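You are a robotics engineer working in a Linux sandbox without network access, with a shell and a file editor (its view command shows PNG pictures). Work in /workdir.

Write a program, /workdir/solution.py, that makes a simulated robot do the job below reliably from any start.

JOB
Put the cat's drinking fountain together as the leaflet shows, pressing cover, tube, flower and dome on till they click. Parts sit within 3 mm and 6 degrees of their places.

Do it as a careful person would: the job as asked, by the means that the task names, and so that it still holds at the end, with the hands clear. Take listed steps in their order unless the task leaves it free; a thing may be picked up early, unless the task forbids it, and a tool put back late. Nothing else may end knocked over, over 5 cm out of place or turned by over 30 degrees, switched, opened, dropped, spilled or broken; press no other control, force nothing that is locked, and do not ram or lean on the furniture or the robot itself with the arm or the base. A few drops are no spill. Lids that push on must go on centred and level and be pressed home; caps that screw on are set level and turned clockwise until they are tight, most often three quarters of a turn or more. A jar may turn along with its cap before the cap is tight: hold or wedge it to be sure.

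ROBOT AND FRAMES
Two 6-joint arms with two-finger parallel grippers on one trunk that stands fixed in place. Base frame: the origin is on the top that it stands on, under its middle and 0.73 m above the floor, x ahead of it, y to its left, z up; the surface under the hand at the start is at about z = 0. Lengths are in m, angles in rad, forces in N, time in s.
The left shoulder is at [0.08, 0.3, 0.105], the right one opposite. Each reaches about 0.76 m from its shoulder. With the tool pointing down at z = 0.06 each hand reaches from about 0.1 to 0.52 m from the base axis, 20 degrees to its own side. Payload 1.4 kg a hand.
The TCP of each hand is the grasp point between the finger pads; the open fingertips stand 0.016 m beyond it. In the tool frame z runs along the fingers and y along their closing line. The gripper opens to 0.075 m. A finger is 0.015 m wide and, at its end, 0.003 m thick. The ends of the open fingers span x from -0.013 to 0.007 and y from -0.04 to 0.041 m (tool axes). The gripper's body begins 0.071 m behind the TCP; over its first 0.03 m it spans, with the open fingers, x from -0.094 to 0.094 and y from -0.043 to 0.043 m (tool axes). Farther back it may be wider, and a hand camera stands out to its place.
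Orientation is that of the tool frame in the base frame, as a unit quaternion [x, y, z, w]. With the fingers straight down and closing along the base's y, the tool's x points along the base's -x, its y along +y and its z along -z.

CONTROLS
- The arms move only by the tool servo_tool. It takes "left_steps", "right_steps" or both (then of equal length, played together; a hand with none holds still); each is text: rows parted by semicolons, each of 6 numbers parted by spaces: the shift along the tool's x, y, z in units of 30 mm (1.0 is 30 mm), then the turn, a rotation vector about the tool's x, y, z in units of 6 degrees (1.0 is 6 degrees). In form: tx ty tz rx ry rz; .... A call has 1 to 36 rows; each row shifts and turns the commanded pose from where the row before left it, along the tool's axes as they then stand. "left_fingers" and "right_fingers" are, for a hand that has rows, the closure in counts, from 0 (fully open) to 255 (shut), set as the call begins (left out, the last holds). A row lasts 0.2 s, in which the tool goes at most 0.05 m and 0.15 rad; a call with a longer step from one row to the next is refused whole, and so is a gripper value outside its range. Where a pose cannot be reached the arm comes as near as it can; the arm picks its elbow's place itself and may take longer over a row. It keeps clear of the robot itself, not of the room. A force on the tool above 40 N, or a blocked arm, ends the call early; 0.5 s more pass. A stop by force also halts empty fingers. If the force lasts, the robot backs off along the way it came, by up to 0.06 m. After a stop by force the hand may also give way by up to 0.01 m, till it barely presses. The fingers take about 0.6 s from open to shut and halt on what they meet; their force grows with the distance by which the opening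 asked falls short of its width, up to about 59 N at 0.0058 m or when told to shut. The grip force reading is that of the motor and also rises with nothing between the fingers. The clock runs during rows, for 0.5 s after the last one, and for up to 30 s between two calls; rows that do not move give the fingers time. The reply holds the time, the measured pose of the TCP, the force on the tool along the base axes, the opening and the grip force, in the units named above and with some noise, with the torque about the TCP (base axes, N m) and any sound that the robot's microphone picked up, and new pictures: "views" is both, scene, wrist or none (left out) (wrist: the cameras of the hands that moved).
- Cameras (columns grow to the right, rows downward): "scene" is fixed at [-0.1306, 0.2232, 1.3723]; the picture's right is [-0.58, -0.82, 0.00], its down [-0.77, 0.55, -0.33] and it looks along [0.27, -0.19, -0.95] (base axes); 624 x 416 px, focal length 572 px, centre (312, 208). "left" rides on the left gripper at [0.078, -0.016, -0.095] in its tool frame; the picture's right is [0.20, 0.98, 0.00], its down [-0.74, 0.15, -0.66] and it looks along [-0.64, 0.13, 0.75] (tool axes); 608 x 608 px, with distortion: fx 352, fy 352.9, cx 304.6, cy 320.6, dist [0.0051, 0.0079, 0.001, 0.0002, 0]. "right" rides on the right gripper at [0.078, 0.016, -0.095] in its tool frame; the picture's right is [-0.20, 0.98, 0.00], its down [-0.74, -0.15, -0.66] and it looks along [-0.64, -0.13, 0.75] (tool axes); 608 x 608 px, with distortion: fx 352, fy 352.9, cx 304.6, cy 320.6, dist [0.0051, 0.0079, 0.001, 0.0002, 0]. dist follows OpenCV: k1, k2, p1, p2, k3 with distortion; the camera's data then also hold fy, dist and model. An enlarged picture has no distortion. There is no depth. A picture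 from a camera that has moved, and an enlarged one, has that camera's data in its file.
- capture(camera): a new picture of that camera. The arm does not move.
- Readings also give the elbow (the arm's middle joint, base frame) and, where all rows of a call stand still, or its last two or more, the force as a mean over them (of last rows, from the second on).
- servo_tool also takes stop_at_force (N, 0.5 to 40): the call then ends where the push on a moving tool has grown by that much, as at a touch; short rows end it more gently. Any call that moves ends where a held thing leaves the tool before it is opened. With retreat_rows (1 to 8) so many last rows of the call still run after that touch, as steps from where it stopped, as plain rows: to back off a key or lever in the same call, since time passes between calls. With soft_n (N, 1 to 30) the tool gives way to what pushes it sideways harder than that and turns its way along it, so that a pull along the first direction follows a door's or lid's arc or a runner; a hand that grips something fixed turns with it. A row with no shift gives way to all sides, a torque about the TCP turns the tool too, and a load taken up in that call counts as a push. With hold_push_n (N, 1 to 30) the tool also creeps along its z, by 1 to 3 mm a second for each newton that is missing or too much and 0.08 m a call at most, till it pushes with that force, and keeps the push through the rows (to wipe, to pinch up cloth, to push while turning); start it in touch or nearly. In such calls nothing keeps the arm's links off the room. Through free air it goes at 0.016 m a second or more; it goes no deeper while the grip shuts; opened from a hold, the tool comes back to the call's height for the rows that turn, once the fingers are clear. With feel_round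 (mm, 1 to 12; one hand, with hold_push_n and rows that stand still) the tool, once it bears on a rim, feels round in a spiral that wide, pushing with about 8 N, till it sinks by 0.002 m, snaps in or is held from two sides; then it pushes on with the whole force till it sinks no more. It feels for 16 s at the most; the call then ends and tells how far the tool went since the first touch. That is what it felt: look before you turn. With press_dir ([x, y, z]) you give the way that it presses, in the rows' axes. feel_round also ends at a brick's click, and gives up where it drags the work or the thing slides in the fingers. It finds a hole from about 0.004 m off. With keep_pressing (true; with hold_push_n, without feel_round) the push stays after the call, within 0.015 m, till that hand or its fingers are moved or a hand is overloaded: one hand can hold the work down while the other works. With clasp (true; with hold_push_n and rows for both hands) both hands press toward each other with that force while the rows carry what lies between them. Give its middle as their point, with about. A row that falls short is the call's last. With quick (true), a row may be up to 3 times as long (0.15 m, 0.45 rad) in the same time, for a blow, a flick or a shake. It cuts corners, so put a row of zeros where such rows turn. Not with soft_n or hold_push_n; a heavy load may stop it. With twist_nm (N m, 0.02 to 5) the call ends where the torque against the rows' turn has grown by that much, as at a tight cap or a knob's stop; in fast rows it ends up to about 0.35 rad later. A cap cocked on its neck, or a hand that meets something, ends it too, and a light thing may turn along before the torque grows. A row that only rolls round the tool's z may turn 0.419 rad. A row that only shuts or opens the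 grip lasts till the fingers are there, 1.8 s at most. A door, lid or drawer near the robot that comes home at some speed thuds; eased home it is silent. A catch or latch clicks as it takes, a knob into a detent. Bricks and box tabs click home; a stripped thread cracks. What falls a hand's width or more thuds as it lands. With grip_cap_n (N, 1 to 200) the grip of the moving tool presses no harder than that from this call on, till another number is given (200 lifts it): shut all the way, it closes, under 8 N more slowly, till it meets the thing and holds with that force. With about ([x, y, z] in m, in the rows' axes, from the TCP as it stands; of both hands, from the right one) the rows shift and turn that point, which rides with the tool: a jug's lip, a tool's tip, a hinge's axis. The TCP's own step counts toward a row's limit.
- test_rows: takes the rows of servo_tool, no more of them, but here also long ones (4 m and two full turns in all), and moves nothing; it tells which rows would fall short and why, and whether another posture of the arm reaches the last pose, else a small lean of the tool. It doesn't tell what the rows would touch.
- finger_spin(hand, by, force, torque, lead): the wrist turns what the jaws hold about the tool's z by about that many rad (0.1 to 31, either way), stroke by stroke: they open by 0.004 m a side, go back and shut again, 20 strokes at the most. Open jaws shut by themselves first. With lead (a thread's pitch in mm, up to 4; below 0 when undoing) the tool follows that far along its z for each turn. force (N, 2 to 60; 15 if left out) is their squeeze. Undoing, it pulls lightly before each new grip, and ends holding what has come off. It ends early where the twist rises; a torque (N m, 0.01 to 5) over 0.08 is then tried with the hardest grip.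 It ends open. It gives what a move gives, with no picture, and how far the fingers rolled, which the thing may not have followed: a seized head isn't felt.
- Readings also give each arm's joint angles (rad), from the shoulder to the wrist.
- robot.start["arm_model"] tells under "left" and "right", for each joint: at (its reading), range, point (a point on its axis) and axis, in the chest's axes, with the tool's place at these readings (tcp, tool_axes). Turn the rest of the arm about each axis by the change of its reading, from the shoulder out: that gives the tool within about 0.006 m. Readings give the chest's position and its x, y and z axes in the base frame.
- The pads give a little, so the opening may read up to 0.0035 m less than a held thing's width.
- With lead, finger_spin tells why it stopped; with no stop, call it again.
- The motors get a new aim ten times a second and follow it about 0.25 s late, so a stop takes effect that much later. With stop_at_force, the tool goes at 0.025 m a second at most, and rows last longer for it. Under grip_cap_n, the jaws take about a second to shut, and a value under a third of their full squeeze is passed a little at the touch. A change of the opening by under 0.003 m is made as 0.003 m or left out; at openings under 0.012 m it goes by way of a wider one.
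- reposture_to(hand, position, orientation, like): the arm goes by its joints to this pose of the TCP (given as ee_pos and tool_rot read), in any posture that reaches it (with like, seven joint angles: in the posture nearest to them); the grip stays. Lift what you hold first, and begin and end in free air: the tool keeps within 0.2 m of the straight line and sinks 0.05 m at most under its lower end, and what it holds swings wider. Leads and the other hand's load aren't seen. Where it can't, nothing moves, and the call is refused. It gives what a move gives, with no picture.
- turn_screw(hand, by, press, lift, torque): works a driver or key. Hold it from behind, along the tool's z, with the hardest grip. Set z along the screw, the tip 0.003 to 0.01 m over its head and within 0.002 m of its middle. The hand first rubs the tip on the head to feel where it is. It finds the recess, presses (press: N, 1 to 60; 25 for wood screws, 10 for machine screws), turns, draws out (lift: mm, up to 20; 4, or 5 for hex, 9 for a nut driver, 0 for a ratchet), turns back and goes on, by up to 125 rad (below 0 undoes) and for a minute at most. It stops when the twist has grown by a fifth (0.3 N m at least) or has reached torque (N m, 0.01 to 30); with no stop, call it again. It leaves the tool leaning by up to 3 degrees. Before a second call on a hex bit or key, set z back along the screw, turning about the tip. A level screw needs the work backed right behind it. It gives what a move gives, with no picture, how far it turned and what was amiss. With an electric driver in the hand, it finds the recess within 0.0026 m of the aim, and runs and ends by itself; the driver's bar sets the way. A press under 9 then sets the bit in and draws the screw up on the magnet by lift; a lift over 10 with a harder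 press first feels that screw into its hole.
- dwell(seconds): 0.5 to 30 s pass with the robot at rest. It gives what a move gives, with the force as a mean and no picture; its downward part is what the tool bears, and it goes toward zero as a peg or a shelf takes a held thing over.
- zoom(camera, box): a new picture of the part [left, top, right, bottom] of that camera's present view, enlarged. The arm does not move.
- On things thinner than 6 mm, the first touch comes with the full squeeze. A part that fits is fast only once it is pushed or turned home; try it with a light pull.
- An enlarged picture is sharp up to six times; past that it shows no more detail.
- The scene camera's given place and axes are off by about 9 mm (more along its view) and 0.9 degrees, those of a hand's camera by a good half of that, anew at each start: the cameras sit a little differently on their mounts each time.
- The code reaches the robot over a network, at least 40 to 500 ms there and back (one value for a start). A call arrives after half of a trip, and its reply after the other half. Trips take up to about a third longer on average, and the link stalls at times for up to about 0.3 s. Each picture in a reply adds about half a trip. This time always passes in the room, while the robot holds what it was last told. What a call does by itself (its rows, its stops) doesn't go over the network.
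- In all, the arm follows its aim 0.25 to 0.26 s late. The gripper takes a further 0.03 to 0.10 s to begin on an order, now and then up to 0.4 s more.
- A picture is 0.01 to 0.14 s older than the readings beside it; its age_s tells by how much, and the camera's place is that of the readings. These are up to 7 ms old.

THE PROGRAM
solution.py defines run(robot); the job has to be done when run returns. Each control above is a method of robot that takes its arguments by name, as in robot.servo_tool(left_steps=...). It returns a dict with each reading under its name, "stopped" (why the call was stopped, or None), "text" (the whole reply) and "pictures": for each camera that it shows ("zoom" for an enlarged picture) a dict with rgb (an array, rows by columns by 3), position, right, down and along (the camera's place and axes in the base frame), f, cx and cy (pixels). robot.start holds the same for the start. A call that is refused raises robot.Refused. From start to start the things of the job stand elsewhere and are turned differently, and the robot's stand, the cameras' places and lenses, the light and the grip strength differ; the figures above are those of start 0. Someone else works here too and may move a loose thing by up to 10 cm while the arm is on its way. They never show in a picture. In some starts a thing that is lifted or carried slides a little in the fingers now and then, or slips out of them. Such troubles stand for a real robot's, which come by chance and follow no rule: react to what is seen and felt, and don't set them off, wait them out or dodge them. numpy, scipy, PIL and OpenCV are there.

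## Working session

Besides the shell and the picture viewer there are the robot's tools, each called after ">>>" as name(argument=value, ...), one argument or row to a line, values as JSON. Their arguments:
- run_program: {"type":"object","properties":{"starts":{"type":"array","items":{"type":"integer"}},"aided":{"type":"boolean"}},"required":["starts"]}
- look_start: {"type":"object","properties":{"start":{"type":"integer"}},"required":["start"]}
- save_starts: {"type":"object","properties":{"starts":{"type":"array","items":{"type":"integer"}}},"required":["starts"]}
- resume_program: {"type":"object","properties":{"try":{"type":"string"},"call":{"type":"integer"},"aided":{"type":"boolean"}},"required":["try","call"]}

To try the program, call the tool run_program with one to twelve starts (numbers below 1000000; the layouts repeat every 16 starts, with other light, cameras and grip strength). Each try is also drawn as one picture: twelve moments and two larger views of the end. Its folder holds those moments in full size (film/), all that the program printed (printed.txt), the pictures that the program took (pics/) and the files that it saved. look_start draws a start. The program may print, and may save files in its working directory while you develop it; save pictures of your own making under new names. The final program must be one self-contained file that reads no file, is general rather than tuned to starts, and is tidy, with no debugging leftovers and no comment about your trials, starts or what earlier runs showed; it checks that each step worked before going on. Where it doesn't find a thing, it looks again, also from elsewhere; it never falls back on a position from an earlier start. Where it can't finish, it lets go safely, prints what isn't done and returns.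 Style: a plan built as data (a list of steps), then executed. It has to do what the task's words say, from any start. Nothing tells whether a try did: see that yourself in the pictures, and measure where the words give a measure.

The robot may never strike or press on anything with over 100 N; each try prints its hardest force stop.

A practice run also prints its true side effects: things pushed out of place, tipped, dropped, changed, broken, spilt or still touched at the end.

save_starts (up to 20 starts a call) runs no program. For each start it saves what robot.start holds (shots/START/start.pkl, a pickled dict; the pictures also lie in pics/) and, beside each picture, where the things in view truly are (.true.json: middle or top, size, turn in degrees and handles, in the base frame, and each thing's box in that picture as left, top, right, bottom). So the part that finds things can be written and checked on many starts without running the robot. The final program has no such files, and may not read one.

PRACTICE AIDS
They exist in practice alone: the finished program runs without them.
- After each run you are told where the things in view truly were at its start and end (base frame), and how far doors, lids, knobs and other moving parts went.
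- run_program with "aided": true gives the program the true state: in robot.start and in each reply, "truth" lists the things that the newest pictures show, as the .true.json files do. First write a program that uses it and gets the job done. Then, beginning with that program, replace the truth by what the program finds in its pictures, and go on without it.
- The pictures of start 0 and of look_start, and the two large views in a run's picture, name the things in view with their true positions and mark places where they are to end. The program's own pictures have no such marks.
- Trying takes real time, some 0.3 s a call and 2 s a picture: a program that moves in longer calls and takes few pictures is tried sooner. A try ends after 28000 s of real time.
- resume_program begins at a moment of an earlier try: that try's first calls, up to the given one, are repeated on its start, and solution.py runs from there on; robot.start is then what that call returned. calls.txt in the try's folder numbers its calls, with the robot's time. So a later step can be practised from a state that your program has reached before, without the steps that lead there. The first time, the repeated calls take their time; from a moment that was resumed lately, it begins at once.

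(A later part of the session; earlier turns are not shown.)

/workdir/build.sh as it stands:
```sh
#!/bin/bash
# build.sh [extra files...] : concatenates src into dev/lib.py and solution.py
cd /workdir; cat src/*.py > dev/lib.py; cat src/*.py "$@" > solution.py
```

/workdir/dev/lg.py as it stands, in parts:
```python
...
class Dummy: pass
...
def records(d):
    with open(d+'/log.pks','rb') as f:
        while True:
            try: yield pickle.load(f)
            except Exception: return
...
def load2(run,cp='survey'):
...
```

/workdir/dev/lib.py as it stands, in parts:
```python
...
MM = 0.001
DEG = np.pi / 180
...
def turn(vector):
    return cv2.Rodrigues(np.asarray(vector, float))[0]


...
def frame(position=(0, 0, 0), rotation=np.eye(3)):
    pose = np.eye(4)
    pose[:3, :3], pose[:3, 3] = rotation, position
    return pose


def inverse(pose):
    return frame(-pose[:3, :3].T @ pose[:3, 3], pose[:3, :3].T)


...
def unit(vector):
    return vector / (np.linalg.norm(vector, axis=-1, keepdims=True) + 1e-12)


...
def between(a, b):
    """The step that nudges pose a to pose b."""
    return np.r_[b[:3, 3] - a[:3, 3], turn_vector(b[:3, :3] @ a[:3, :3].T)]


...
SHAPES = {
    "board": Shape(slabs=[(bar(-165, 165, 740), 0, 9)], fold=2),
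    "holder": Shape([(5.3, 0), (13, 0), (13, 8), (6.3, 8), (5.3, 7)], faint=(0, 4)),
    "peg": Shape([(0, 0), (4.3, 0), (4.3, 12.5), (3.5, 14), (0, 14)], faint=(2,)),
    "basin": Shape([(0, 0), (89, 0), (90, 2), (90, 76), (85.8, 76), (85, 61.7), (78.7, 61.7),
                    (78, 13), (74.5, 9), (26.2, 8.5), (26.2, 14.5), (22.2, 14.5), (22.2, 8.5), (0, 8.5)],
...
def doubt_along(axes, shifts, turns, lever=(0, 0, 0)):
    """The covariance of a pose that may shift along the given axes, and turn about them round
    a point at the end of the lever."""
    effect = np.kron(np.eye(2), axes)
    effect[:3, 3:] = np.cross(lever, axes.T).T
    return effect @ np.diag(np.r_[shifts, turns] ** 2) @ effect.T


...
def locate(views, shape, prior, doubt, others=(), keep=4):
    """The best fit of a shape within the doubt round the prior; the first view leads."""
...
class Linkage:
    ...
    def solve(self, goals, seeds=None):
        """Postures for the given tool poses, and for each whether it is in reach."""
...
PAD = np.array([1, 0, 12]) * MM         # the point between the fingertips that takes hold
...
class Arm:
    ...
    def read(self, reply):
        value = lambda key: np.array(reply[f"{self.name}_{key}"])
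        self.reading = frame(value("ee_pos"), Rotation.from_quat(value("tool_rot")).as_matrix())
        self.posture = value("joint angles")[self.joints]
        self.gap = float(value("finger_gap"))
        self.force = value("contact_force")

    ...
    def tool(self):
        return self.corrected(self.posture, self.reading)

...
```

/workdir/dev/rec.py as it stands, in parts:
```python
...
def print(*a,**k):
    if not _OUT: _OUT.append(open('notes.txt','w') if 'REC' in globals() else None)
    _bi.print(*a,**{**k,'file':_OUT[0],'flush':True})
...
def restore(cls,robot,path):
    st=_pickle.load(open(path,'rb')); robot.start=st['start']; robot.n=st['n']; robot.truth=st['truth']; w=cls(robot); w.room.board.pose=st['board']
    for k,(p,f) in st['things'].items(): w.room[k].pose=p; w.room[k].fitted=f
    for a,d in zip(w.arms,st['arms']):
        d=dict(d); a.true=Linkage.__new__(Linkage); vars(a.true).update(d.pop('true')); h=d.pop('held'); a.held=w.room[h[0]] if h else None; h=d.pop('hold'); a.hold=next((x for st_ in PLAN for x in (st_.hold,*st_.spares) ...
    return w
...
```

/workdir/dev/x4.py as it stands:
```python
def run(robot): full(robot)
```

```bash
cd /workdir; grep -l "#165 t369 grip pump" runs/035*/notes.txt; grep -l "#273 t537 grip foam" runs/035*/notes.txt; grep -l "#405 t854 grip tube" runs/03*/notes.txt; f=$(grep -l "#165 t369 grip pump" runs/035*/notes.txt); grep -B6 -A10 "#165 t369 grip pump sup 0.23" $f | cut -c1-150; echo; f=$(grep -l "#273 t537 grip foam" runs/035*/notes.txt); grep -B8 -A10 "#273 t537 grip foam ring sup 0.35" $f | cut -c1-150; echo; sed -n '/STEP cover/,/STEP tube/p' runs/038_start107/notes.txt | grep -v compare| cut -c1-150 | head -50
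```

```text
runs/035_start99/notes.txt
runs/035_start96/notes.txt
runs/038_start99/notes.txt
#152 t345 reached [1.2 0.2 1.9 0.1 0.  0. ]
#153 t348 gap 0.0416
#155 t350 grip pump sup 0.66 n364 err[-0.6 -0.1  3.2] tilt 0.4/1 pic 8 [-1.  -0.5 -2.5  0.2 -0.2 -0. ]
pump: the right arm's move ended early (None)
pump: the right arm's move ended early (None)
#165 t369 grip pump sup 0.15 n340 err[ 2.9 -3.2 -0.9] tilt 3.3/2 pic 9 [ 2.5 -0.7 -0.5 -1.6  4.8  0.7]
#165 t369 grip pump sup 0.23 n351 err[-0.4 -7.2  5.4] tilt 1.4/2 pic 10 [ 5.7 -1.  -7.5 -2.7  1.3  0.7]
#165 t369 grip pump sup 0.22 n337 err[ -4.  -10.1   8.3] tilt 5.1/2 pic 11 [ 10.9  -1.5 -11.4   0.7   6.1   0.2]
#174 t395 compare l pic 12 0.64/153 0.13/53 [0.  9.8 0.7] [-0.8 10.1  1.4  0.1 -0.  -0. ]
#175 t395 compare r pic 13 0.65/352 0.04/18 [-0.5 -0.2 -0.3] [ 0.2  0.1 -0.1  0.1 -0.1  0. ]
#175 t395 measure [0. 0. 0. 0. 0. 0.] to home [ -2.7 -10.    1.3  -2.1   1.6  -0.4]
pump: the pump and its seat cannot be seen
#178 t398 grip pump sup 0.66 n360 err[ 3.4 -3.1  0.1] tilt 2.3/2 pic 14 [-0.5 -0.2 -0.4 -0.1 -0.1  0. ]
#187 t418 compare l pic 15 0.53/142 0.09/53 [-2.6  1.5 -3.8] [-4.1  0.8 -3.8 -0.3  0.5 -0. ]
#188 t418 compare r pic 16 0.68/355 0.24/45 [-8.1  3.2  4.3] [-7.9  3.5  4.2 -0.1 -0.1  0. ]
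#188 t418 measure [0. 0. 0. 0. 0. 0.] to home [ 3.2 -6.4  6.5 -1.  -0.3 -0.1]
pump: the pump and its seat cannot be seen

#232 t452 check [-0.   0.1  0.2 -0.3 -0.3 -0. ]
#232 t452 STEP cover True real 1056 cpu 114 rss 355
   truth [([0.375, -0.016, 0.055], 0)]
CHECKPOINT cover call 232
#238 t462 inspect foam ring sup 0.91 n266 err[ 1.2  1.3 -1.3] tilt 13.0/13 pic 44
#260 t522 take foam ring sup 0.91 n329 err[ 0.8  0.5 -1.3] tilt 12.9/13 pic 45 [-0.4 -0.8  0.  -0.2  0.1 -0. ]
#270 t534 reached [ 0.2  0.2  0.9 -0.2 -0.1 -0.1]
#271 t535 gap 0.0575
#273 t537 grip foam ring sup 0.35 n300 err[-1.7  0.5 16.4] tilt 11.2/12 pic 46 [ 4.1  0.   5.7 -0.6  1.4 -0. ]
#273 t537 grip foam ring sup 0.87 n319 err[ 1.6  0.7 -0.9] tilt 12.1/12 pic 47 [ 3.2  0.1 23.4 -0.1  0.4 -0. ]
#276 t544 grip foam ring sup 0.07 n312 err[222.7 207.5  68.8] tilt 4.6/12 pic 48 [ 4.2  1.   0.  -1.2  4.7  0.1]
#276 t544 grip foam ring sup 0.09 n334 err[220.4 212.3  63.1] tilt 5.1/12 pic 49 [ 7.6  0.5  5.9 -1.2 -4.6 -0.4]
#276 t544 grip foam ring sup 0.09 n331 err[220.1 213.4  65.4] tilt 2.8/12 pic 50 [ 9.3  0.7  3.8 -1.5 -2.  -0.3]
foam ring: the foam ring has slipped out of the fingers
#288 t556 suspect foam ring sup 0.40 n180 err[205.8 550.5  10.6] tilt 24.2/12 pic
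#294 t572 doubtful foam ring sup 0.07 n257 err[201.3 549.9  11.2] tilt 26.7/12 pic
#294 t572 inspect foam ring sup 0.25 n198 err[208.2 559.7  26.2] tilt 90.5/12 pic 51
#294 t572 suspect foam ring sup 0.24 n181 err[-56.2 408.4  -0.4] tilt 11.6/12 pic
#300 t591 doubtful foam ring sup 0.01 n279 err[-52.9 407.5  -3.6] tilt 13.3/12 pic

#176 t284 STEP cover True real 1245 cpu 62 rss 367
   truth [([0.376, 0.035, 0.055], 0)]
CHECKPOINT cover call 176
#182 t295 inspect tube sup 0.91 n234 err[-1.8  1.6  3.1] tilt 78.0/78 pic 27
#187 t307 take tube sup 0.85 n213 err[-2.3  1.7  2.1] tilt 78.1/78 pic 28 [-0.4  0.3 -0.9  0.1  0.1 -0.5]
#189 t311 reached [-0.9 -0.3 -0.1  0.1  0.1 -0.1]
#190 t315 gap 0.015
#192 t316 grip tube sup 0.70 n133 err[-1.6  1.9  2.2] tilt 102.0/78 pic 29 [-0.6  0.2 -1.5  0.   0.1 -0.5]
#195 t319 grip tube sup 0.69 n135 err[-1.4  1.1  2.4] tilt 93.3/86 pic 30 [-0.2  0.3  0.3  0.1 -0.   0.2]
mine 93.32815055441806 true 86
#195 t319 meeting [1.47, -0.39, 2.81, -1.13, 2.72, 1.7] [0.5, -0.32, 1.92, 0.72, 0.68, 0.94] 1.6822
#200 t331 grip tube sup 0.54 n145 err[-3.8  4.7  0.3] tilt 65.5/114 pic 31 [-0.2 -1.4 -1.  -0.3  0.1  0.1]
#205 t340 take tube sup 0.54 n140 err[-0.4  1.2  1.7] tilt 66.0/114 pic 32 [ 3.4 -3.6  0.6 -0.4 -0.1 -0.1]
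#207 t345 reached [-0.4 -0.1 -0.8 -0.  -0.  -0. ]
#208 t351 gap 0.0233
tube: the fingers did not close on the tube
#216 t364 inspect basin sup 0.58 n377 err[1.4 0.5 0.2] tilt 0.1/0 pic 33
#216 t364 fountain [ 1.  -1.6  0. ]
#216 t364 meeting [0.65, -0.62, 2.18, 0.92, 1.08, -0.59] [0.89, -0.12, 1.85, 0.58, 0.83, -0.57] 2.8034
#221 t380 grip tube sup 0.70 n135 err[ 0.3 -1.1  0.8] tilt 135.0/45 pic 34 [0.5 1.2 0.8 0.5 0.1 0.2]
#226 t389 take tube sup 0.74 n180 err[1.4 0.9 2.2] tilt 134.5/45 pic 35 [ 1.8  2.2  1.3 -0.5 -0.2  0.3]
#231 t397 reached [ 0.3 -0.7  1.8 -0.4 -0.   0.1]
#232 t399 gap 0.015
#235 t403 grip tube sup 0.65 n164 err[ 0.6 -0.6  1.3] tilt 134.5/45 pic 36 [-2.8 -0.7  1.  -0.1 -0.5  0.1]
#235 t403 meeting [0.63, 0.47, 2.0, -1.23, 0.39, 1.8] [-0.13, -0.98, 2.7, 0.19, 0.62, 1.65] 3.0385
#240 t414 grip tube sup 0.71 n165 err[ 5.4 -0.5 -1.3] tilt 84.5/95 pic 37 [ 0.1  0.3  0.3  0.1  0.2 -0.1]
#245 t425 take tube sup 0.64 n164 err[-0.7 -0.3  0.2] tilt 84.4/95 pic 38 [-5.9  0.1 -0.5 -0.1  0.  -0.4]
#251 t437 reached [-0.3 -0.3 -0.5 -0.1  0.1  0.2]
#252 t440 gap 0.0151
#255 t443 grip tube sup 0.64 n168 err[-1.6 -0.4  2.1] tilt 84.7/95 pic 39 [ 0.8 -0.5  0.2 -0.3 -0.3  0.1]
#261 t461 grip tube sup 0.71 n146 err[-2.8 -0.4  1. ] tilt 1.1/179 pic 40 [-0.3  0.9  0.4  0.2 -0.2  0.1]
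#267 t470 measure [ 0.9  2.7 -0.6 -0.1  0.2 -0. ] to home [ 2.3  3.3 20.1  0.  -0.4  0.1]
#275 t486 measure [-0.8 -0.8 -1.1 -0.1  0.2  0. ] to home [-1.1 -1.3 11.2  0.1 -0.1  0.1]
#275 t486 miss [ 1.4  1.6  3.8  0.3 -0.3  0. ]
#283 t501 measure [ 0.2  0.5  0.6 -0.1 -0.  -0. ] to home [ 1.4  0.2 19.7  0.6 -0.8 -0.1]
#283 t501 miss [-1.2  0.1 -4.6 -0.2  0.3  0. ]
#286 t504 measure [ 1.  -0.6  0.3  0.  -0.1 -0. ] to home [ 1.2 -0.3 15.8  0.6 -0.5  0.1]
#286 t504 miss [-1.   0.6 -0.7 -0.1  0.   0. ]
#294 t520 measure [-0.2  0.2  0.   0.  -0.1 -0. ] to home [ 0.3  1.7 16.4  0.7 -0.8  0.1]
#294 t520 miss [-0.  -1.4 -1.4 -0.2  0.3  0. ]
#295 t523 entered [-0.3  0.7  7.6 -0.1 -0.1 -0.1] [0.6, 1.3, 2.3]
#297 t523 measure [-0.1  0.1  0.6 -0.1 -0.   0. ] to home [-0.4  0.8  8.1 -0.2 -0.1 -0.1]
#304 t536 measure [-0.3  0.1 -0.5 -0.  -0.  -0. ] to home [-0.1  0.5 12.1  0.4 -0.4 -0.2]
#304 t536 miss [ 0.4 -0.2  3.   0.  -0.1  0. ]
#305 t538 entered [ 0.2  0.6 10.2  0.3 -0.3 -0.1] [0.5, 0.9, 2.8]
#307 t538 measure [-0.   0.1  0.4 -0.  -0.  -0. ] to home [ 0.2  0.7 10.6  0.3 -0.3 -0.1]
#313 t549 measure [ 1.1 -0.7 -0.1  0.1 -0.   0. ] to home [ 1.  -0.3 16.1  0.5 -0.5  0.1]
#313 t549 miss [-0.8  0.6 -1.1 -0.1  0.1  0. ]
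#319 t560 measure [-0.4  0.2 -0.1  0.  -0.1 -0. ] to home [ 0.1  0.2 16.2  0.3 -0.6  0. ]
#319 t560 miss [ 0.1  0.1 -1.1  0.1  0.1  0. ]
```

```bash
cd /workdir/dev; cat > t52.py <<'E'
from lg import *
import sys
d=glob.glob('/workdir/runs/'+sys.argv[1])[0]; lo,hi=int(sys.argv[2]),int(sys.argv[3])
for n,name,kw,r in records(d):
    if lo<=n<=hi:
        k={a:(str(len(b.split(';')))+' rows' if 'steps' in a else b) for a,b in kw.items()}
        txt=[l for l in r.get('text','').split('\n') if l.strip() and not l.startswith(('left_','right_','chest','time'))]
        print(n,name,k,'t',r.get('time'),[(r.get(h+'_finger_gap'),r.get(h+'_grip_force'),list(r.get(h+'_contact_force',[]))) for h in('left','right')] if 'time' in r and 'left_ee_pos' in r else '',str(txt)[:260])
E
python t52.py 038_start97 243 247; python t52.py 038_start107 206 210; python t52.py 038_start102 311 316;  python t52.py 038_start101 187 190
```

```text
243 servo_tool {'right_steps': '10 rows'} t 424.6 [(0.0148, 21.1, [-3.3, 1.1, -1.1]), (0.0281, 0.1, [4.6, 0.4, 0.6])] ["right joints allow a turn about the tool's z of: [0.349, -3.84]"]
244 servo_tool {'right_steps': '3 rows'} t 425.9 [(0.0148, 21.4, [-2.8, 1.3, -1.9]), (0.0281, 0.1, [4.1, -0.5, 1.2])] ["right joints allow a turn about the tool's z of: [0.349, -3.84]"]
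245 servo_tool {'right_steps': '7 rows', 'grip_cap_n': 25, 'right_fingers': 255} t 432.8 [(0.0148, 21.7, [-2.9, 2.1, -1.9]), (0.0223, 22.9, [2.4, 0.1, -0.8])] ["right joints allow a turn about the tool's z of: [0.349, -3.84]"]
246 servo_tool {'right_steps': '4 rows', 'grip_cap_n': 200, 'right_fingers': 159} t 434.8 [(0.0148, 21.8, [-2.5, 0.9, -0.8]), (0.0284, 0.1, [1.5, 0.4, -0.5])] ["right joints allow a turn about the tool's z of: [0.349, -3.84]"]
247 servo_tool {'right_steps': '5 rows'} t 436.5 [(0.0148, 21.6, [-2.4, 1.1, -1.3]), (0.0284, 0.0, [-4.0, 1.0, -0.9])] ["right joints allow a turn about the tool's z of: [0.524, -3.665]"]
206 servo_tool {'left_steps': '11 rows'} t 343.2 [(0.0278, 0.0, [-0.7, 0.8, -1.5]), (0.015, 20.4, [2.6, -0.9, 1.1])] ["left joints allow a turn about the tool's z of: [3.142, -1.047]"]
207 servo_tool {'left_steps': '3 rows'} t 344.6 [(0.0278, 0.1, [0.5, 1.7, 1.6]), (0.015, 20.4, [1.0, 0.4, 2.1])] ["left joints allow a turn about the tool's z of: [3.316, -0.873]"]
208 servo_tool {'left_steps': '7 rows', 'grip_cap_n': 25, 'left_fingers': 255} t 351.4 [(0.0233, 26.9, [0.2, 0.5, 1.7]), (0.015, 26.1, [1.0, -1.2, 1.9])] ["left joints allow a turn about the tool's z of: [3.316, -0.873]"]
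209 servo_tool {'left_steps': '4 rows', 'grip_cap_n': 200, 'left_fingers': 159} t 353.0 [(0.0283, 0.1, [-1.1, 0.5, -0.3]), (0.015, 26.1, [0.8, -0.7, 2.5])] ["left joints allow a turn about the tool's z of: [3.316, -0.873]"]
210 servo_tool {'left_steps': '5 rows'} t 354.6 [(0.0283, 0.0, [-0.6, -2.5, -1.8]), (0.015, 25.7, [0.7, -0.7, 1.9])] ["left joints allow a turn about the tool's z of: [3.142, -1.047]"]
311 servo_tool {'left_steps': '4 rows'} t 555.0 [(0.0227, 53.1, [-3.3, 4.1, 29.5]), (0.025, 0.1, [-3.3, 0.7, -1.8])] ["left joints allow a turn about the tool's z of: [1.92, -2.094]"]
312 servo_tool {'left_steps': '19 rows'} t 560.1 [(0.0227, 53.1, [2.1, -2.5, 2.0]), (0.025, 0.0, [-0.9, -0.7, 0.5])] ["left joints allow a turn about the tool's z of: [1.92, -2.094]"]
313 servo_tool {'left_steps': '4 rows', 'grip_cap_n': 200, 'left_fingers': 146} t 561.8 [(0.0317, 0.0, [3.7, -2.9, 3.5]), (0.025, 0.0, [-1.0, 0.6, 0.0])] ["left joints allow a turn about the tool's z of: [1.92, -2.094]"]
314 servo_tool {'left_steps': '5 rows'} t 563.6 [(0.0317, 0.0, [-1.9, 1.3, -3.9]), (0.025, 0.1, [0.2, 0.3, -0.3])] ["left joints allow a turn about the tool's z of: [1.92, -2.094]"]
315 test_rows {'right_steps': '12 rows'} t None  ['every row is in reach']
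316 servo_tool {'right_steps': '17 rows'} t 568.2 [(0.0317, 0.0, [-0.8, 1.2, -3.5]), (0.025, 0.1, [3.5, 0.0, 1.5])] ["right joints allow a turn about the tool's z of: [0.698, -3.665]"]
187 servo_tool {'right_steps': '3 rows'} t 307.9 [(0.0509, 0.1, [-2.5, -0.2, -1.1]), (0.0739, 0.0, [0.9, -1.0, 2.6])] ["right joints allow a turn about the tool's z of: [2.269, -2.094]"]
188 servo_tool {'right_steps': '4 rows', 'grip_cap_n': 200, 'right_fingers': 65} t 308.9 [(0.0509, 0.1, [-1.8, -0.6, -0.9]), (0.0542, 0.9, [2.4, -1.2, 1.5])] ["right joints allow a turn about the tool's z of: [2.269, -2.094]", 'stopped in row 2 (right hand): the held thing left the tool; the commanded pose is now the measured one']
189 servo_tool {'right_steps': '4 rows', 'grip_cap_n': 200, 'right_fingers': 65} t 310.4 [(0.0509, 0.2, [-0.8, -1.4, 0.1]), (0.0542, 0.6, [0.9, -0.6, 0.0])] ["right joints allow a turn about the tool's z of: [2.269, -2.094]"]
190 servo_tool {'right_steps': '4 rows', 'grip_cap_n': 200, 'right_fingers': 3} t 312.0 [(0.0509, 0.1, [-1.3, 0.6, 0.4]), (0.0742, 0.1, [-0.3, 0.7, -0.7])] ["right joints allow a turn about the tool's z of: [2.269, -2.094]"]
```

```bash
cd /workdir/dev; cat > t53.py <<'E'
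from lg import *
import collections
for s in (108,96,99):
    d=f'/workdir/runs/038_start{s}'; t=0; C=collections.defaultdict(lambda:[0,0,0]); prev=None
    for n,name,kw,r in records(d):
        if name=='start': continue
        key=name; rows=0
        if name=='servo_tool':
            st=[v for k,v in kw.items() if 'steps' in k][0]; A=np.array([[float(x) for x in row.split()] for row in st.split(';')]); rows=len(A)
            L=np.linalg.norm(A[:,:3],axis=1).sum()*30
            key='fingers' if any('fingers' in k for k in kw) else 'big' if L>110 else 'settle' if rows>=9 and (A[-5,:3]@A[-4,:3]<0) else 'small'
        C[key][0]+=1; C[key][2]+=rows
        if 'time' in r and r['time'] is not None:
            C[key][1]+=r['time']-t; t=r['time']
    print(s,t,{k:(v[0],round(v[1]),v[2]) for k,v in C.items()})
E
python t53.py
```

```text
108 775.3 {'capture': (26, 0, 0), 'zoom': (103, 0, 0), 'test_rows': (73, 0, 0), 'small': (87, 155, 460), 'big': (65, 327, 1136), 'fingers': (28, 70, 148), 'settle': (88, 224, 796)}
96 958.0 {'capture': (48, 0, 0), 'zoom': (102, 0, 0), 'test_rows': (113, 0, 0), 'small': (86, 212, 602), 'big': (84, 473, 1514), 'fingers': (32, 81, 155), 'settle': (69, 191, 628)}
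99 996.1 {'capture': (29, 0, 0), 'zoom': (100, 0, 0), 'test_rows': (91, 0, 0), 'small': (77, 206, 426), 'big': (81, 485, 1530), 'fingers': (27, 95, 135), 'settle': (72, 210, 652)}
```

```bash
cd /workdir; ./build.sh dev/rec.py dev/x4.py; cd dev; cat > t54.py <<'E'
from lg import *
import re
class Oval(Shape):
    def __init__(s,base,k):
        vars(s).update(vars(base)); s.k=np.array(k); s.base=base
    def edges(s,eye):
        p,t=s.base.edges(eye/s.k); return p*s.k,unit(t*s.k)
    def hides(s,p,eye): return s.base.hides(p/s.k,eye/s.k)
ims=[]
for st in (99,101,96,98,104):
    d=f'/workdir/runs/038_start{st}'; w,V,R=load2(f'038_start{st}')
    L=[l for l in open(d+'/notes.txt') if 'grip foam' in l and float(l.split('sup ')[1][:4])>.5]
    n=int(L[1].split()[0][1:]); v=V[n][0](); a=v.arm; tool=a.tool
    g=frame(PAD)@inverse(frame([0,0,.010],turn((180-11)*DEG*Y)))
    doubt=doubt_along(tool[:3,:3],np.array([4,1,4])*MM,np.array([1.5,8,1.5])*DEG)
    res=[]
    for sx,sy,sz in [(1,1,1),(1,.97,1),(1.015,.97,1),(1.03,.97,1),(1.02,.98,1),(1.01,.99,1),(1,.985,1),(1.04,.96,1),(1.015,.97,1.02),(1.01,.98,1.01)]:
        sh=Oval(SHAPES['foam ring'],(sx,sy,sz)); f=locate([v],sh,tool@g,doubt); res.append((round(f.support,2),sx,sy,sz,((inverse(tool)@f.pose)[:3,3]/MM).round(1).tolist()))
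    print(st,n,'gap',a.gap); [print('   ',r) for r in sorted(res,reverse=True)[:4]+res[:1]]
E
python t54.py
```

```text
99 214 gap 0.0563
    (0.9, 1.01, 0.98, 1.01, [1.4, -0.5, 22.5])
    (0.9, 1, 0.97, 1, [2.2, -0.3, 21.2])
    (0.89, 1.02, 0.98, 1, [1.3, -0.5, 22.4])
    (0.81, 1.015, 0.97, 1, [1.9, -0.4, 21.5])
    (0.6, 1, 1, 1, [0.3, -0.7, 23.5])
101 249 gap 0.056
    (0.87, 1.01, 0.98, 1.01, [2.7, 1.2, 24.2])
    (0.87, 1, 0.97, 1, [3.5, 1.0, 22.9])
    (0.86, 1.02, 0.98, 1, [2.7, 1.2, 24.0])
    (0.81, 1.01, 0.99, 1, [2.4, 1.3, 24.4])
    (0.64, 1, 1, 1, [1.2, 1.5, 25.7])
96 251 gap 0.056
    (0.83, 1.01, 0.98, 1.01, [1.1, -0.8, 22.9])
    (0.82, 1, 0.97, 1, [1.9, -0.6, 21.6])
    (0.81, 1.02, 0.98, 1, [1.1, -0.8, 22.8])
    (0.77, 1.015, 0.97, 1, [1.7, -0.7, 22.0])
    (0.56, 1, 1, 1, [-0.7, -1.2, 24.7])
98 236 gap 0.0555
    (0.84, 1.015, 0.97, 1, [3.6, -0.2, 21.7])
    (0.82, 1.015, 0.97, 1.02, [3.4, -0.3, 22.3])
    (0.81, 1.03, 0.97, 1, [3.4, -0.3, 22.1])
    (0.77, 1.02, 0.98, 1, [3.1, -0.3, 22.5])
    (0.52, 1, 1, 1, [1.4, -0.7, 24.3])
104 208 gap 0.0559
    (0.91, 1.01, 0.98, 1.01, [2.3, -1.1, 23.5])
    (0.9, 1, 0.97, 1, [2.9, -0.9, 22.4])
    (0.89, 1.02, 0.98, 1, [2.2, -1.1, 23.5])
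    (0.8, 1.015, 0.97, 1, [2.6, -1.0, 22.8])
    (0.63, 1, 1, 1, [0.8, -1.3, 25.1])
```

```bash
cd /workdir/dev; python - <<'E'
s=open('t54.py').read()
s=s[:s.index('    res=[]')]+'''    for sx in (0.995,1.0,1.007,1.014,1.021):
      for sy in (.96,.967,.974,.981):
        sh=Oval(SHAPES['foam ring'],(sx,sy,1)); f=locate([v],sh,tool@g,doubt); T.setdefault((sx,sy),[]).append(round(f.support,2))
for k,v in sorted(T.items(),key=lambda kv:-np.mean(kv[1]))[:8]: print(k,v,np.mean(v).round(3))
'''
open('t55.py','w').write(s.replace('ims=[]','T={}'))
E
python t55.py; for s in 96 98 104; do echo == $s; sed -n '/STEP cover/,/STEP foam/p' ../runs/038_start$s/notes.txt | grep -E "gap|entered|set|check|miss|^[a-z ]+: |grip" | cut -c1-130; done; cat ../src/40_find.py | head -75
```

```text
(1.007, 0.974) [0.91, 0.87, 0.82, 0.75, 0.91] 0.852
(0.995, 0.967) [0.9, 0.86, 0.82, 0.74, 0.9] 0.844
(1.0, 0.974) [0.9, 0.9, 0.8, 0.71, 0.9] 0.842
(1.021, 0.981) [0.89, 0.86, 0.8, 0.76, 0.89] 0.84
(1.0, 0.967) [0.89, 0.83, 0.82, 0.77, 0.88] 0.838
(1.014, 0.981) [0.9, 0.89, 0.78, 0.71, 0.91] 0.838
(1.014, 0.974) [0.87, 0.83, 0.81, 0.79, 0.87] 0.834
(0.995, 0.974) [0.88, 0.89, 0.78, 0.68, 0.87] 0.82
== 96
#221 t399 gap 0.056
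#223 t400 grip foam ring sup 0.47 n313 err[2.8 0.6 1.4] tilt 12.7/13 pic 33 [-2.4 -0.5 -0.7 -2.3  0.1 -1.5]
#226 t411 grip foam ring sup 0.46 n301 err[ 0.6  6.  -0.5] tilt 1.2/3 pic 34 [-1.1  1.9  0.8 -0.1  0.4 -0.9]
#246 t447 gap 0.0563
#248 t448 grip foam ring sup 0.54 n247 err[ 4.4  3.8 -1.9] tilt 1.4/0 pic 37 [-4.2 -0.7  2.6 -0.3 -1.5  0. ]
#251 t456 grip foam ring sup 0.57 n256 err[ 3.2  2.3 -2.5] tilt 0.5/1 pic 38 [-0.  -0.5  0.5 -0.  -0.2  0.4]
#263 t476 miss [-0.2  0.5 -0.4  0.  -0.   0.1]
#264 t480 entered [ 0.9 -0.7 16.6 -0.2  0.4 -0.1] [-2.8, -1.1, 0.4]
#268 t484 set [-0.1  0.3 -0.9  0.3  0.1  0.1] [0.7, 2.2, 1.6]
#271 t487 check [ 0.4  0.4  0.1  0.2 -0.3 -0. ]
== 98
#201 t353 gap 0.0545
foam ring: the fingers did not close on the foam ring
#229 t403 gap 0.0555
#231 t404 grip foam ring sup 0.57 n261 err[ 0.1  4.5 -2.3] tilt 2.4/0 pic 34 [-2.2 -0.4  2.7 -0.3 -2.   0. ]
#236 t416 grip foam ring sup 0.55 n267 err[ 3.   1.2 -3.5] tilt 0.4/2 pic 35 [ 0.4 -0.4  0.2  0.3 -0.1  0.1]
#248 t438 miss [ 0.9  0.2 -0.4 -0.  -0.   0. ]
#253 t447 miss [ 0.3 -0.8 -1.8 -0.   0.2  0. ]
#257 t453 miss [-0.4  0.8  0.3  0.1 -0.1  0. ]
#262 t462 miss [ 0.2  0.   1.1  0.2 -0.1  0.1]
#263 t466 entered [ 0.   0.1 19.3 -0.2  0.1  0. ] [-1.1, -1.1, 0.7]
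#266 t466 grip foam ring sup 0.54 n266 err[ 3.9  1.8 -3.4] tilt 1.2/2 pic 48 [ 0.1  0.1 -0.1 -0.1  0.1  0. ]
#269 t471 miss [ 1.2  0.9 -0.1  0.3 -0.3  0. ]
#277 t487 miss [ 0.   0.  -1.5  0.   0.1  0.1]
#278 t491 entered [ 0.8 -0.5 16.1 -0.5  0.3 -0.2] [-1.4, -2.4, 0.0]
#281 t491 grip foam ring sup 0.53 n265 err[ 3.3  1.7 -3.4] tilt 1.7/2 pic 55 [-0.3 -0.1 -2.   1.1 -0.  -0.2]
#283 t496 set [ 2.   1.7  4.3  0.3 -0.8 -0. ] [-1.8, -1.4, 3.2]
#286 t499 check [-0.2 -0.3  0.1  0.1 -0.2 -0. ]
== 104
#203 t330 gap 0.056
#205 t332 grip foam ring sup 0.62 n271 err[ 3.5 -0.9 -0.1] tilt 1.2/0 pic 34 [-1.8 -0.8  2.2 -0.5 -1.2  0.1]
#208 t338 grip foam ring sup 0.59 n270 err[ 2.1  2.9 -1.1] tilt 0.7/1 pic 35 [ 0.1 -0.4  0.5  0.1 -0.2  0.1]
#218 t352 miss [ 0.1 -0.2  0.6  0.1  0.   0.1]
#219 t355 entered [-0.1  0.8 17.4 -0.3 -0.1 -0.1] [-3.6, -3.5, -1.0]
#223 t359 set [ 1.4  1.8  6.1  0.6 -0.8 -0. ] [-0.8, -0.3, 2.4]
#226 t361 check [-0.4 -0.1  0.2  0.1 -0.2  0. ]


# ---------------------------------------------------------------- finding things

class TopView:
    """The pictures merged into one map of logarithmic colour at a given height."""
    CELL = 2 * MM
    LOW, HIGH = np.array([-0.06, -0.5]), np.array([0.64, 0.5])

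    def __init__(self, views, level):
        self.level = level
        xs, ys = (np.arange(low, high, self.CELL) for low, high in zip(self.LOW, self.HIGH))
        points = np.stack(np.meshgrid(xs, ys, [level], indexing="ij"), -1).reshape(-1, 3)
        total, weight = np.zeros((len(points), 3)), np.zeros(len(points))
        self.best = np.zeros(len(points), int)
        best_weight = np.zeros(len(points))
        for index, view in enumerate(views):
            pixels = view.project(points)
            near = np.flatnonzero(view.contains(pixels))
            rays = view.eye - points[near]
            quality = (rays[:, 2] / np.sum(rays ** 2, 1) ** 1.25) ** 5 * sample(view.free, pixels[near])
            near, quality = near[quality > 0], quality[quality > 0]
            colour = np.log(sample(cv2.blur(view.rgb, (2, 2)), pixels[near]) + 6.0)
            shared = weight[near] > 0.05 * quality
            if shared.sum() > 200:
                known = total[near[shared]] / weight[near[shared], None]
                good = np.minimum(quality, weight[near])[shared]
                colour += np.median((known - colour[shared])[good > np.median(good)], 0)
            total[near] += colour * quality[:, None]
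            weight[near] += quality
            self.best[near[quality > best_weight[near]]] = index
            best_weight[near] = np.maximum(best_weight[near], quality)
        self.seen = (weight > 0).reshape(len(xs), len(ys))
        self.colour = (total / np.maximum(weight, 1e-30)[:, None]).reshape(len(xs), len(ys), 3)

    def oddness(self, radius):
        """How much each cell stands out, leaving aside shadows and lines along the table."""
        length, odd = int(2.5 * radius / self.CELL) * 2 + 1, []
        for size in (length, 1, 1), (1, length, 1):
            apart = self.colour - median_filter(self.colour, size)
            shade = np.minimum(apart.mean(2, keepdims=True), 0)
            odd.append(np.linalg.norm(apart - 0.6 * shade, axis=2))
        return np.minimum(np.minimum(*odd), 0.5)

    def candidates(self, kind, taken, count):
        """The most likely places of a thing, away from the cells marked as taken: for each
        its score and, for every way that the thing can lie, its best pose there."""
        def total(image, mask):
            return cv2.filter2D(image, -1, mask, borderType=cv2.BORDER_CONSTANT)

        seen = self.seen * (1 - cv2.dilate(taken, np.ones((7, 7))))
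        tint = LOOKS[kind].tint
        feature = (self.colour @ tint if tint else self.oddness(SHAPES[kind].radius)).astype(np.float32) * seen
        scores, (leans, poses, masks) = [], footprints(kind)
        for pair in masks:
            cover = [total(seen, mask) + 1e-3 for mask in pair]
            means = [total(feature, mask) / share for mask, share in zip(pair, cover)]
            spread = sum(total(feature ** 2, mask) / share - mean ** 2
                         for mask, share, mean in zip(pair, cover, means))
            score = (means[0] - means[1]) / (np.sqrt(np.maximum(spread, 0) + 0.03) if tint else 0.12)
            scores.append(score * np.minimum(1, cover[0] ** 2 * 1.4) * np.minimum(1, cover[1] * 1.6))
        scores = np.array(scores)
        score = scores.max(0)
        peaks = np.argwhere((score == cv2.dilate(score, np.ones((9, 9)))) & (score > 0.25))
        found = []
        for i, j in peaks[np.argsort(-score[tuple(peaks.T)])[:count]]:
            place = [*(self.LOW + np.array([i, j]) * self.CELL), 0]
            best = [np.argmax(scores[:, i, j] + 99 * (leans == lean)) for lean in LOOKS[kind].leans]
            found.append((score[i, j], [shifted(poses[k], place) for k in best]))
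        return found

    def covered(self, clouds, large):
        """The cells of the map that lie under the clouds of points or off the table."""
        cells = np.zeros(self.seen.shape, np.float32)
        places = np.round((np.vstack(clouds)[:, :2] - self.LOW) / self.CELL).astype(int)
```

```bash
cd /workdir/dev; cat > t56.py <<'E'
from lg import *
import sys
d=glob.glob('/workdir/runs/'+sys.argv[1])[0]; lo,hi=int(sys.argv[2]),int(sys.argv[3]); h=sys.argv[4]
w=restore(Builder,Dummy(),d+'/cp_survey.pkl'); a=w.arms[h=='right']
cmd=None; base=None
for n,name,kw,r in records(d):
    if name=='start': a.read(r); cmd=a.reading.copy()
    if name!='servo_tool': continue
    a.read(r)
    if h+'_steps' in kw:
        for row in kw[h+'_steps'].split(';'):
            v=np.array(row.split(),float); cmd=cmd@frame(v[:3]*.03,turn(v[3:]*6*DEG))
        if r['stopped'] or 'out of reach' in r['text']: cmd=a.reading.copy(); print(n,'resync')
        if lo<=n<=hi:
            if base is None: base=a.reading.copy()
            qc=a.told.solve(cmd,a.posture)[0][0]; qr=a.told.solve(a.reading,a.posture)[0][0]
            print(n,len(kw[h+'_steps'].split(';')),'read',(between(base,a.reading)[:3]/MM).round(1),'cmd',(between(base,cmd)[:3]/MM).round(1),'dq',((qc-qr)*1e3).round(0))
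E
python t56.py 038_start99 215 252 right; python t56.py 038_start107 262 320 right | head -40
```

```text
215 9 read [0. 0. 0.] cmd [ 0.6  1.6 -2.8] dq [  1.   4.   5. -11.  -1.   2.]
221 9 read [  0.1   2.6 -12.9] cmd [ 0.8  3.7 -9.1] dq [ 0. -9. -1. -4. -1.  2.]
222 9 read [  0.4   1.3 -10.3] cmd [ 0.8  3.3 -4.8] dq [  2.  -6. -12.   6.  -0.   5.]
223 9 read [-0.4  2.4 -6.1] cmd [ 0.6  3.9 -2.6] dq [ 1. -3. -8.  1.  1.  4.]
224 9 read [ 1.9  3.6 -3.7] cmd [ 1.   3.7 -3.8] dq [ 1. -2.  3. -1. -0.  3.]
225 9 read [-0.1  1.8 -9.2] cmd [-0.4  2.5 -6.9] dq [ 1. -1. -7.  6.  1.  6.]
228 9 read [ 1.4  2.  -7.7] cmd [ 0.1  3.7 -4.7] dq [ 4. -5. -4.  4. -1.  8.]
229 9 read [-0.3  2.  -6.7] cmd [-0.7  4.5 -3.9] dq [ 5. -2. -8.  2.  2.  8.]
230 9 read [-0.2  3.5 -5. ] cmd [-0.1  5.4 -3.9] dq [ 2. -1. -2. -3. -3.  5.]
231 9 read [ 0.4  4.2 -3.1] cmd [ 0.4  5.  -5.3] dq [  1.   0.   9. -10.  -1.   2.]
232 9 read [ 0.5  2.2 -7.6] cmd [ 0.4  4.1 -8.1] dq [ 2. -1.  4. -8. -3.  7.]
233 9 read [ 1.7  3.3 -6.1] cmd [ 0.3  4.8 -7.4] dq [ 4. -2.  9. -8.  1. 12.]
236 9 read [ 0.8  3.  -8.7] cmd [-1.1  4.4 -8.7] dq [ 4. -6.  9. -7. -1. 10.]
237 9 read [-1.1  3.  -8.9] cmd [-1.7  4.3 -7.8] dq [  2.  -9.  10. -10.  -0.   7.]
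238 9 read [-0.1  1.8 -8.6] cmd [-0.8  4.1 -6.6] dq [ 4. -8.  5. -8. -0. 12.]
239 9 read [-1.1  3.3 -8.6] cmd [-0.7  4.9 -5.8] dq [ 1. -4. -5. -0. -1.  6.]
240 9 read [-0.3  1.9 -6.5] cmd [ 0.2  4.6 -4.9] dq [ 3. -1. -5. -4. -0.  5.]
241 9 read [-0.6  2.7 -7.7] cmd [ 0.4  5.3 -5.7] dq [ 2. -0. -8. -3. -2.  3.]
244 9 read [ 0.3  3.8 -6.6] cmd [ 1.1  5.9 -5.5] dq [  2.   4. -10.   2.   0.   3.]
245 9 read [ 2.3  4.3 -2. ] cmd [ 1.   5.5 -6.2] dq [  3.   3.  12. -10.  -2.   2.]
246 9 read [ -1.3   3.  -10.1] cmd [ -0.8   4.7 -10.6] dq [  2.  -1.   4. -10.   0.   2.]
247 9 read [  0.2   3.5 -10.9] cmd [ 0.4  4.9 -8.5] dq [ 1. -3. -4.  0. -1.  6.]
248 9 read [-1.4  1.4 -9.5] cmd [ 0.4  4.7 -5.8] dq [  2.  -3. -10.  -5.  -1.   3.]
249 9 read [ 0.5  5.6 -4.6] cmd [ 1.6  6.2 -4.2] dq [-1. -3.  3. -8. -1. -4.]
252 10 read [  0.5   5.  -35.8] cmd [ -0.6   4.3 -46. ] dq [-1. 22.  6. -5. -4. -5.]
262 9 read [0. 0. 0.] cmd [ 0.9 -0.6 -2.3] dq [-1.  1.  8. -6.  5.  6.]
268 9 read [ -2.2  -3.3 -11.3] cmd [-1.  -4.1 -6.5] dq [ -2. -11.   1.  -2.   4.   3.]
269 9 read [-1.4 -2.7 -3.6] cmd [-1.  -4.4 -1.7] dq [ -2. -11.  12.  -5.   3.  -1.]
270 9 read [-2.4 -4.9 -5.7] cmd [-1.5 -5.2 -3.1] dq [-1. -8.  3. -5.  2. -0.]
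271 9 read [-3.1 -4.9 -6.3] cmd [-1.2 -4.2 -2.8] dq [ -1.  -2. -10.  -1.   4.   2.]
272 9 read [-1.2 -2.2 -0.2] cmd [-0.3 -3.2 -2.1] dq [-2. -2. 11. -7.  2.  2.]
273 9 read [-2.5 -4.2 -8. ] cmd [-1.  -4.4 -6.2] dq [-2. -1. -6.  1.  1.  3.]
276 9 read [-0.5 -3.  -0.6] cmd [-0.  -3.2 -2.9] dq [ 0.  1.  8. -6.  4.  1.]
277 9 read [ -2.6  -3.6 -10.1] cmd [-0.8 -3.2 -5.8] dq [ -0.   1. -19.   7.   5.  -0.]
278 9 read [-0.9 -1.9 -2.2] cmd [ 0.2 -2.7 -1.1] dq [-2. -5.  4. -4.  2.  1.]
279 9 read [-0.8 -3.6 -5.3] cmd [-0.2 -3.5 -2.7] dq [-0. -4. -3. -0.  3.  4.]
280 9 read [ -2.3  -3.6 -10.3] cmd [-0.7 -3.  -1.8] dq [ -0.  -9. -18.   5.   3.   1.]
281 9 read [-0.7 -3.8 -0.2] cmd [-0.1 -2.5  3.1] dq [ 2. -5. -4. -4.  2.  2.]
284 9 read [-1.6 -3.6 -4.4] cmd [-0.8 -2.4 -0.7] dq [ 2. -4. -7. -2.  5.  4.]
287 9 read [-3.3 -2.5 -4.4] cmd [-1.8 -1.7 -1.3] dq [-0. -2. -8. -1.  3.  2.]
288 9 read [-2.7 -2.3 -2.2] cmd [-1.2 -2.  -1.9] dq [-0.  0. -2. -4.  5.  3.]
289 9 read [-3.2 -2.3 -9.7] cmd [-1.1 -2.5 -4.2] dq [ -1.  -1. -20.   8.   7.  -1.]
290 9 read [-1.5 -4.6 -7.9] cmd [-0.7 -3.  -0.6] dq [  3.  -2. -26.  11.   5.   1.]
291 9 read [-3.6 -2.5 -3.4] cmd [-1.5 -1.6  1.7] dq [ -0.  -3. -14.   1.   5.   0.]
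292 9 read [-2.6 -2.  -3.8] cmd [-0.7 -1.9  0.3] dq [ -1.   0. -17.   6.   4.   1.]
295 5 read [ -2.6  -2.2 -12.5] cmd [ -0.1  -1.4 -18.7] dq [ -2.  31. -31.  14.   3.   0.]
298 9 read [-2.6 -5.  -6.3] cmd [-0.3 -3.  -1.3] dq [  1.   5. -28.   8.   4.   1.]
299 9 read [-1.9 -2.1 -2. ] cmd [-0.  -1.7 -0.8] dq [ -0.   6. -16.   5.   7.   3.]
300 9 read [-2.7 -2.7 -8. ] cmd [-0.2 -2.7 -3.8] dq [ -2.   6. -28.  13.   5.   1.]
301 9 read [-2.9 -3.8 -5.9] cmd [ 0.1 -3.2 -1.9] dq [ -3.   5. -24.   6.   4.   4.]
302 9 read [-2.2 -3.2 -8.2] cmd [ 0.7 -2.8 -1.8] dq [ -2.   7. -38.  18.   5.  -1.]
305 4 read [ -1.8  -3.  -10. ] cmd [  1.2  -2.4 -16.4] dq [ -2.  37. -40.  21.   3.  -2.]
308 9 read [-2.3 -4.2 -5.9] cmd [ 1.  -3.1  0.3] dq [ -2.  11. -44.  19.   5.  -1.]
309 9 read [-0.5 -3.6 -3.3] cmd [ 1.4 -2.6  0.6] dq [  1.   9. -31.  14.   7.  -0.]
310 9 read [-2.6 -3.  -3.7] cmd [ 0.3 -2.6 -1.3] dq [ -3.  12. -30.  13.   2.  -1.]
311 9 read [-2.2 -3.5 -4.4] cmd [ 0.9 -3.1 -2.8] dq [ -3.  10. -24.   8.   3.   0.]
314 9 read [ -3.2  -4.  -10.7] cmd [ 0.1 -2.4 -3.6] dq [ -2.  13. -51.  23.   3.  -0.]
315 9 read [-2.6 -3.1 -2.2] cmd [ 0.3 -1.5  0.6] dq [  1.  11. -31.   9.   7.  -0.]
316 9 read [-2.8 -1.9 -6.3] cmd [ 0.1 -1.3 -2. ] dq [ -0.  13. -39.  18.   9.  -1.]
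317 9 read [-2.7 -3.  -4.2] cmd [-0.  -2.  -1.3] dq [ -1.   7. -23.   6.   5.   0.]
320 5 read [ -2.5  -2.4 -16.8] cmd [  0.6  -1.6 -20.1] dq [ -2.  33. -46.  23.   5.  -0.]
```

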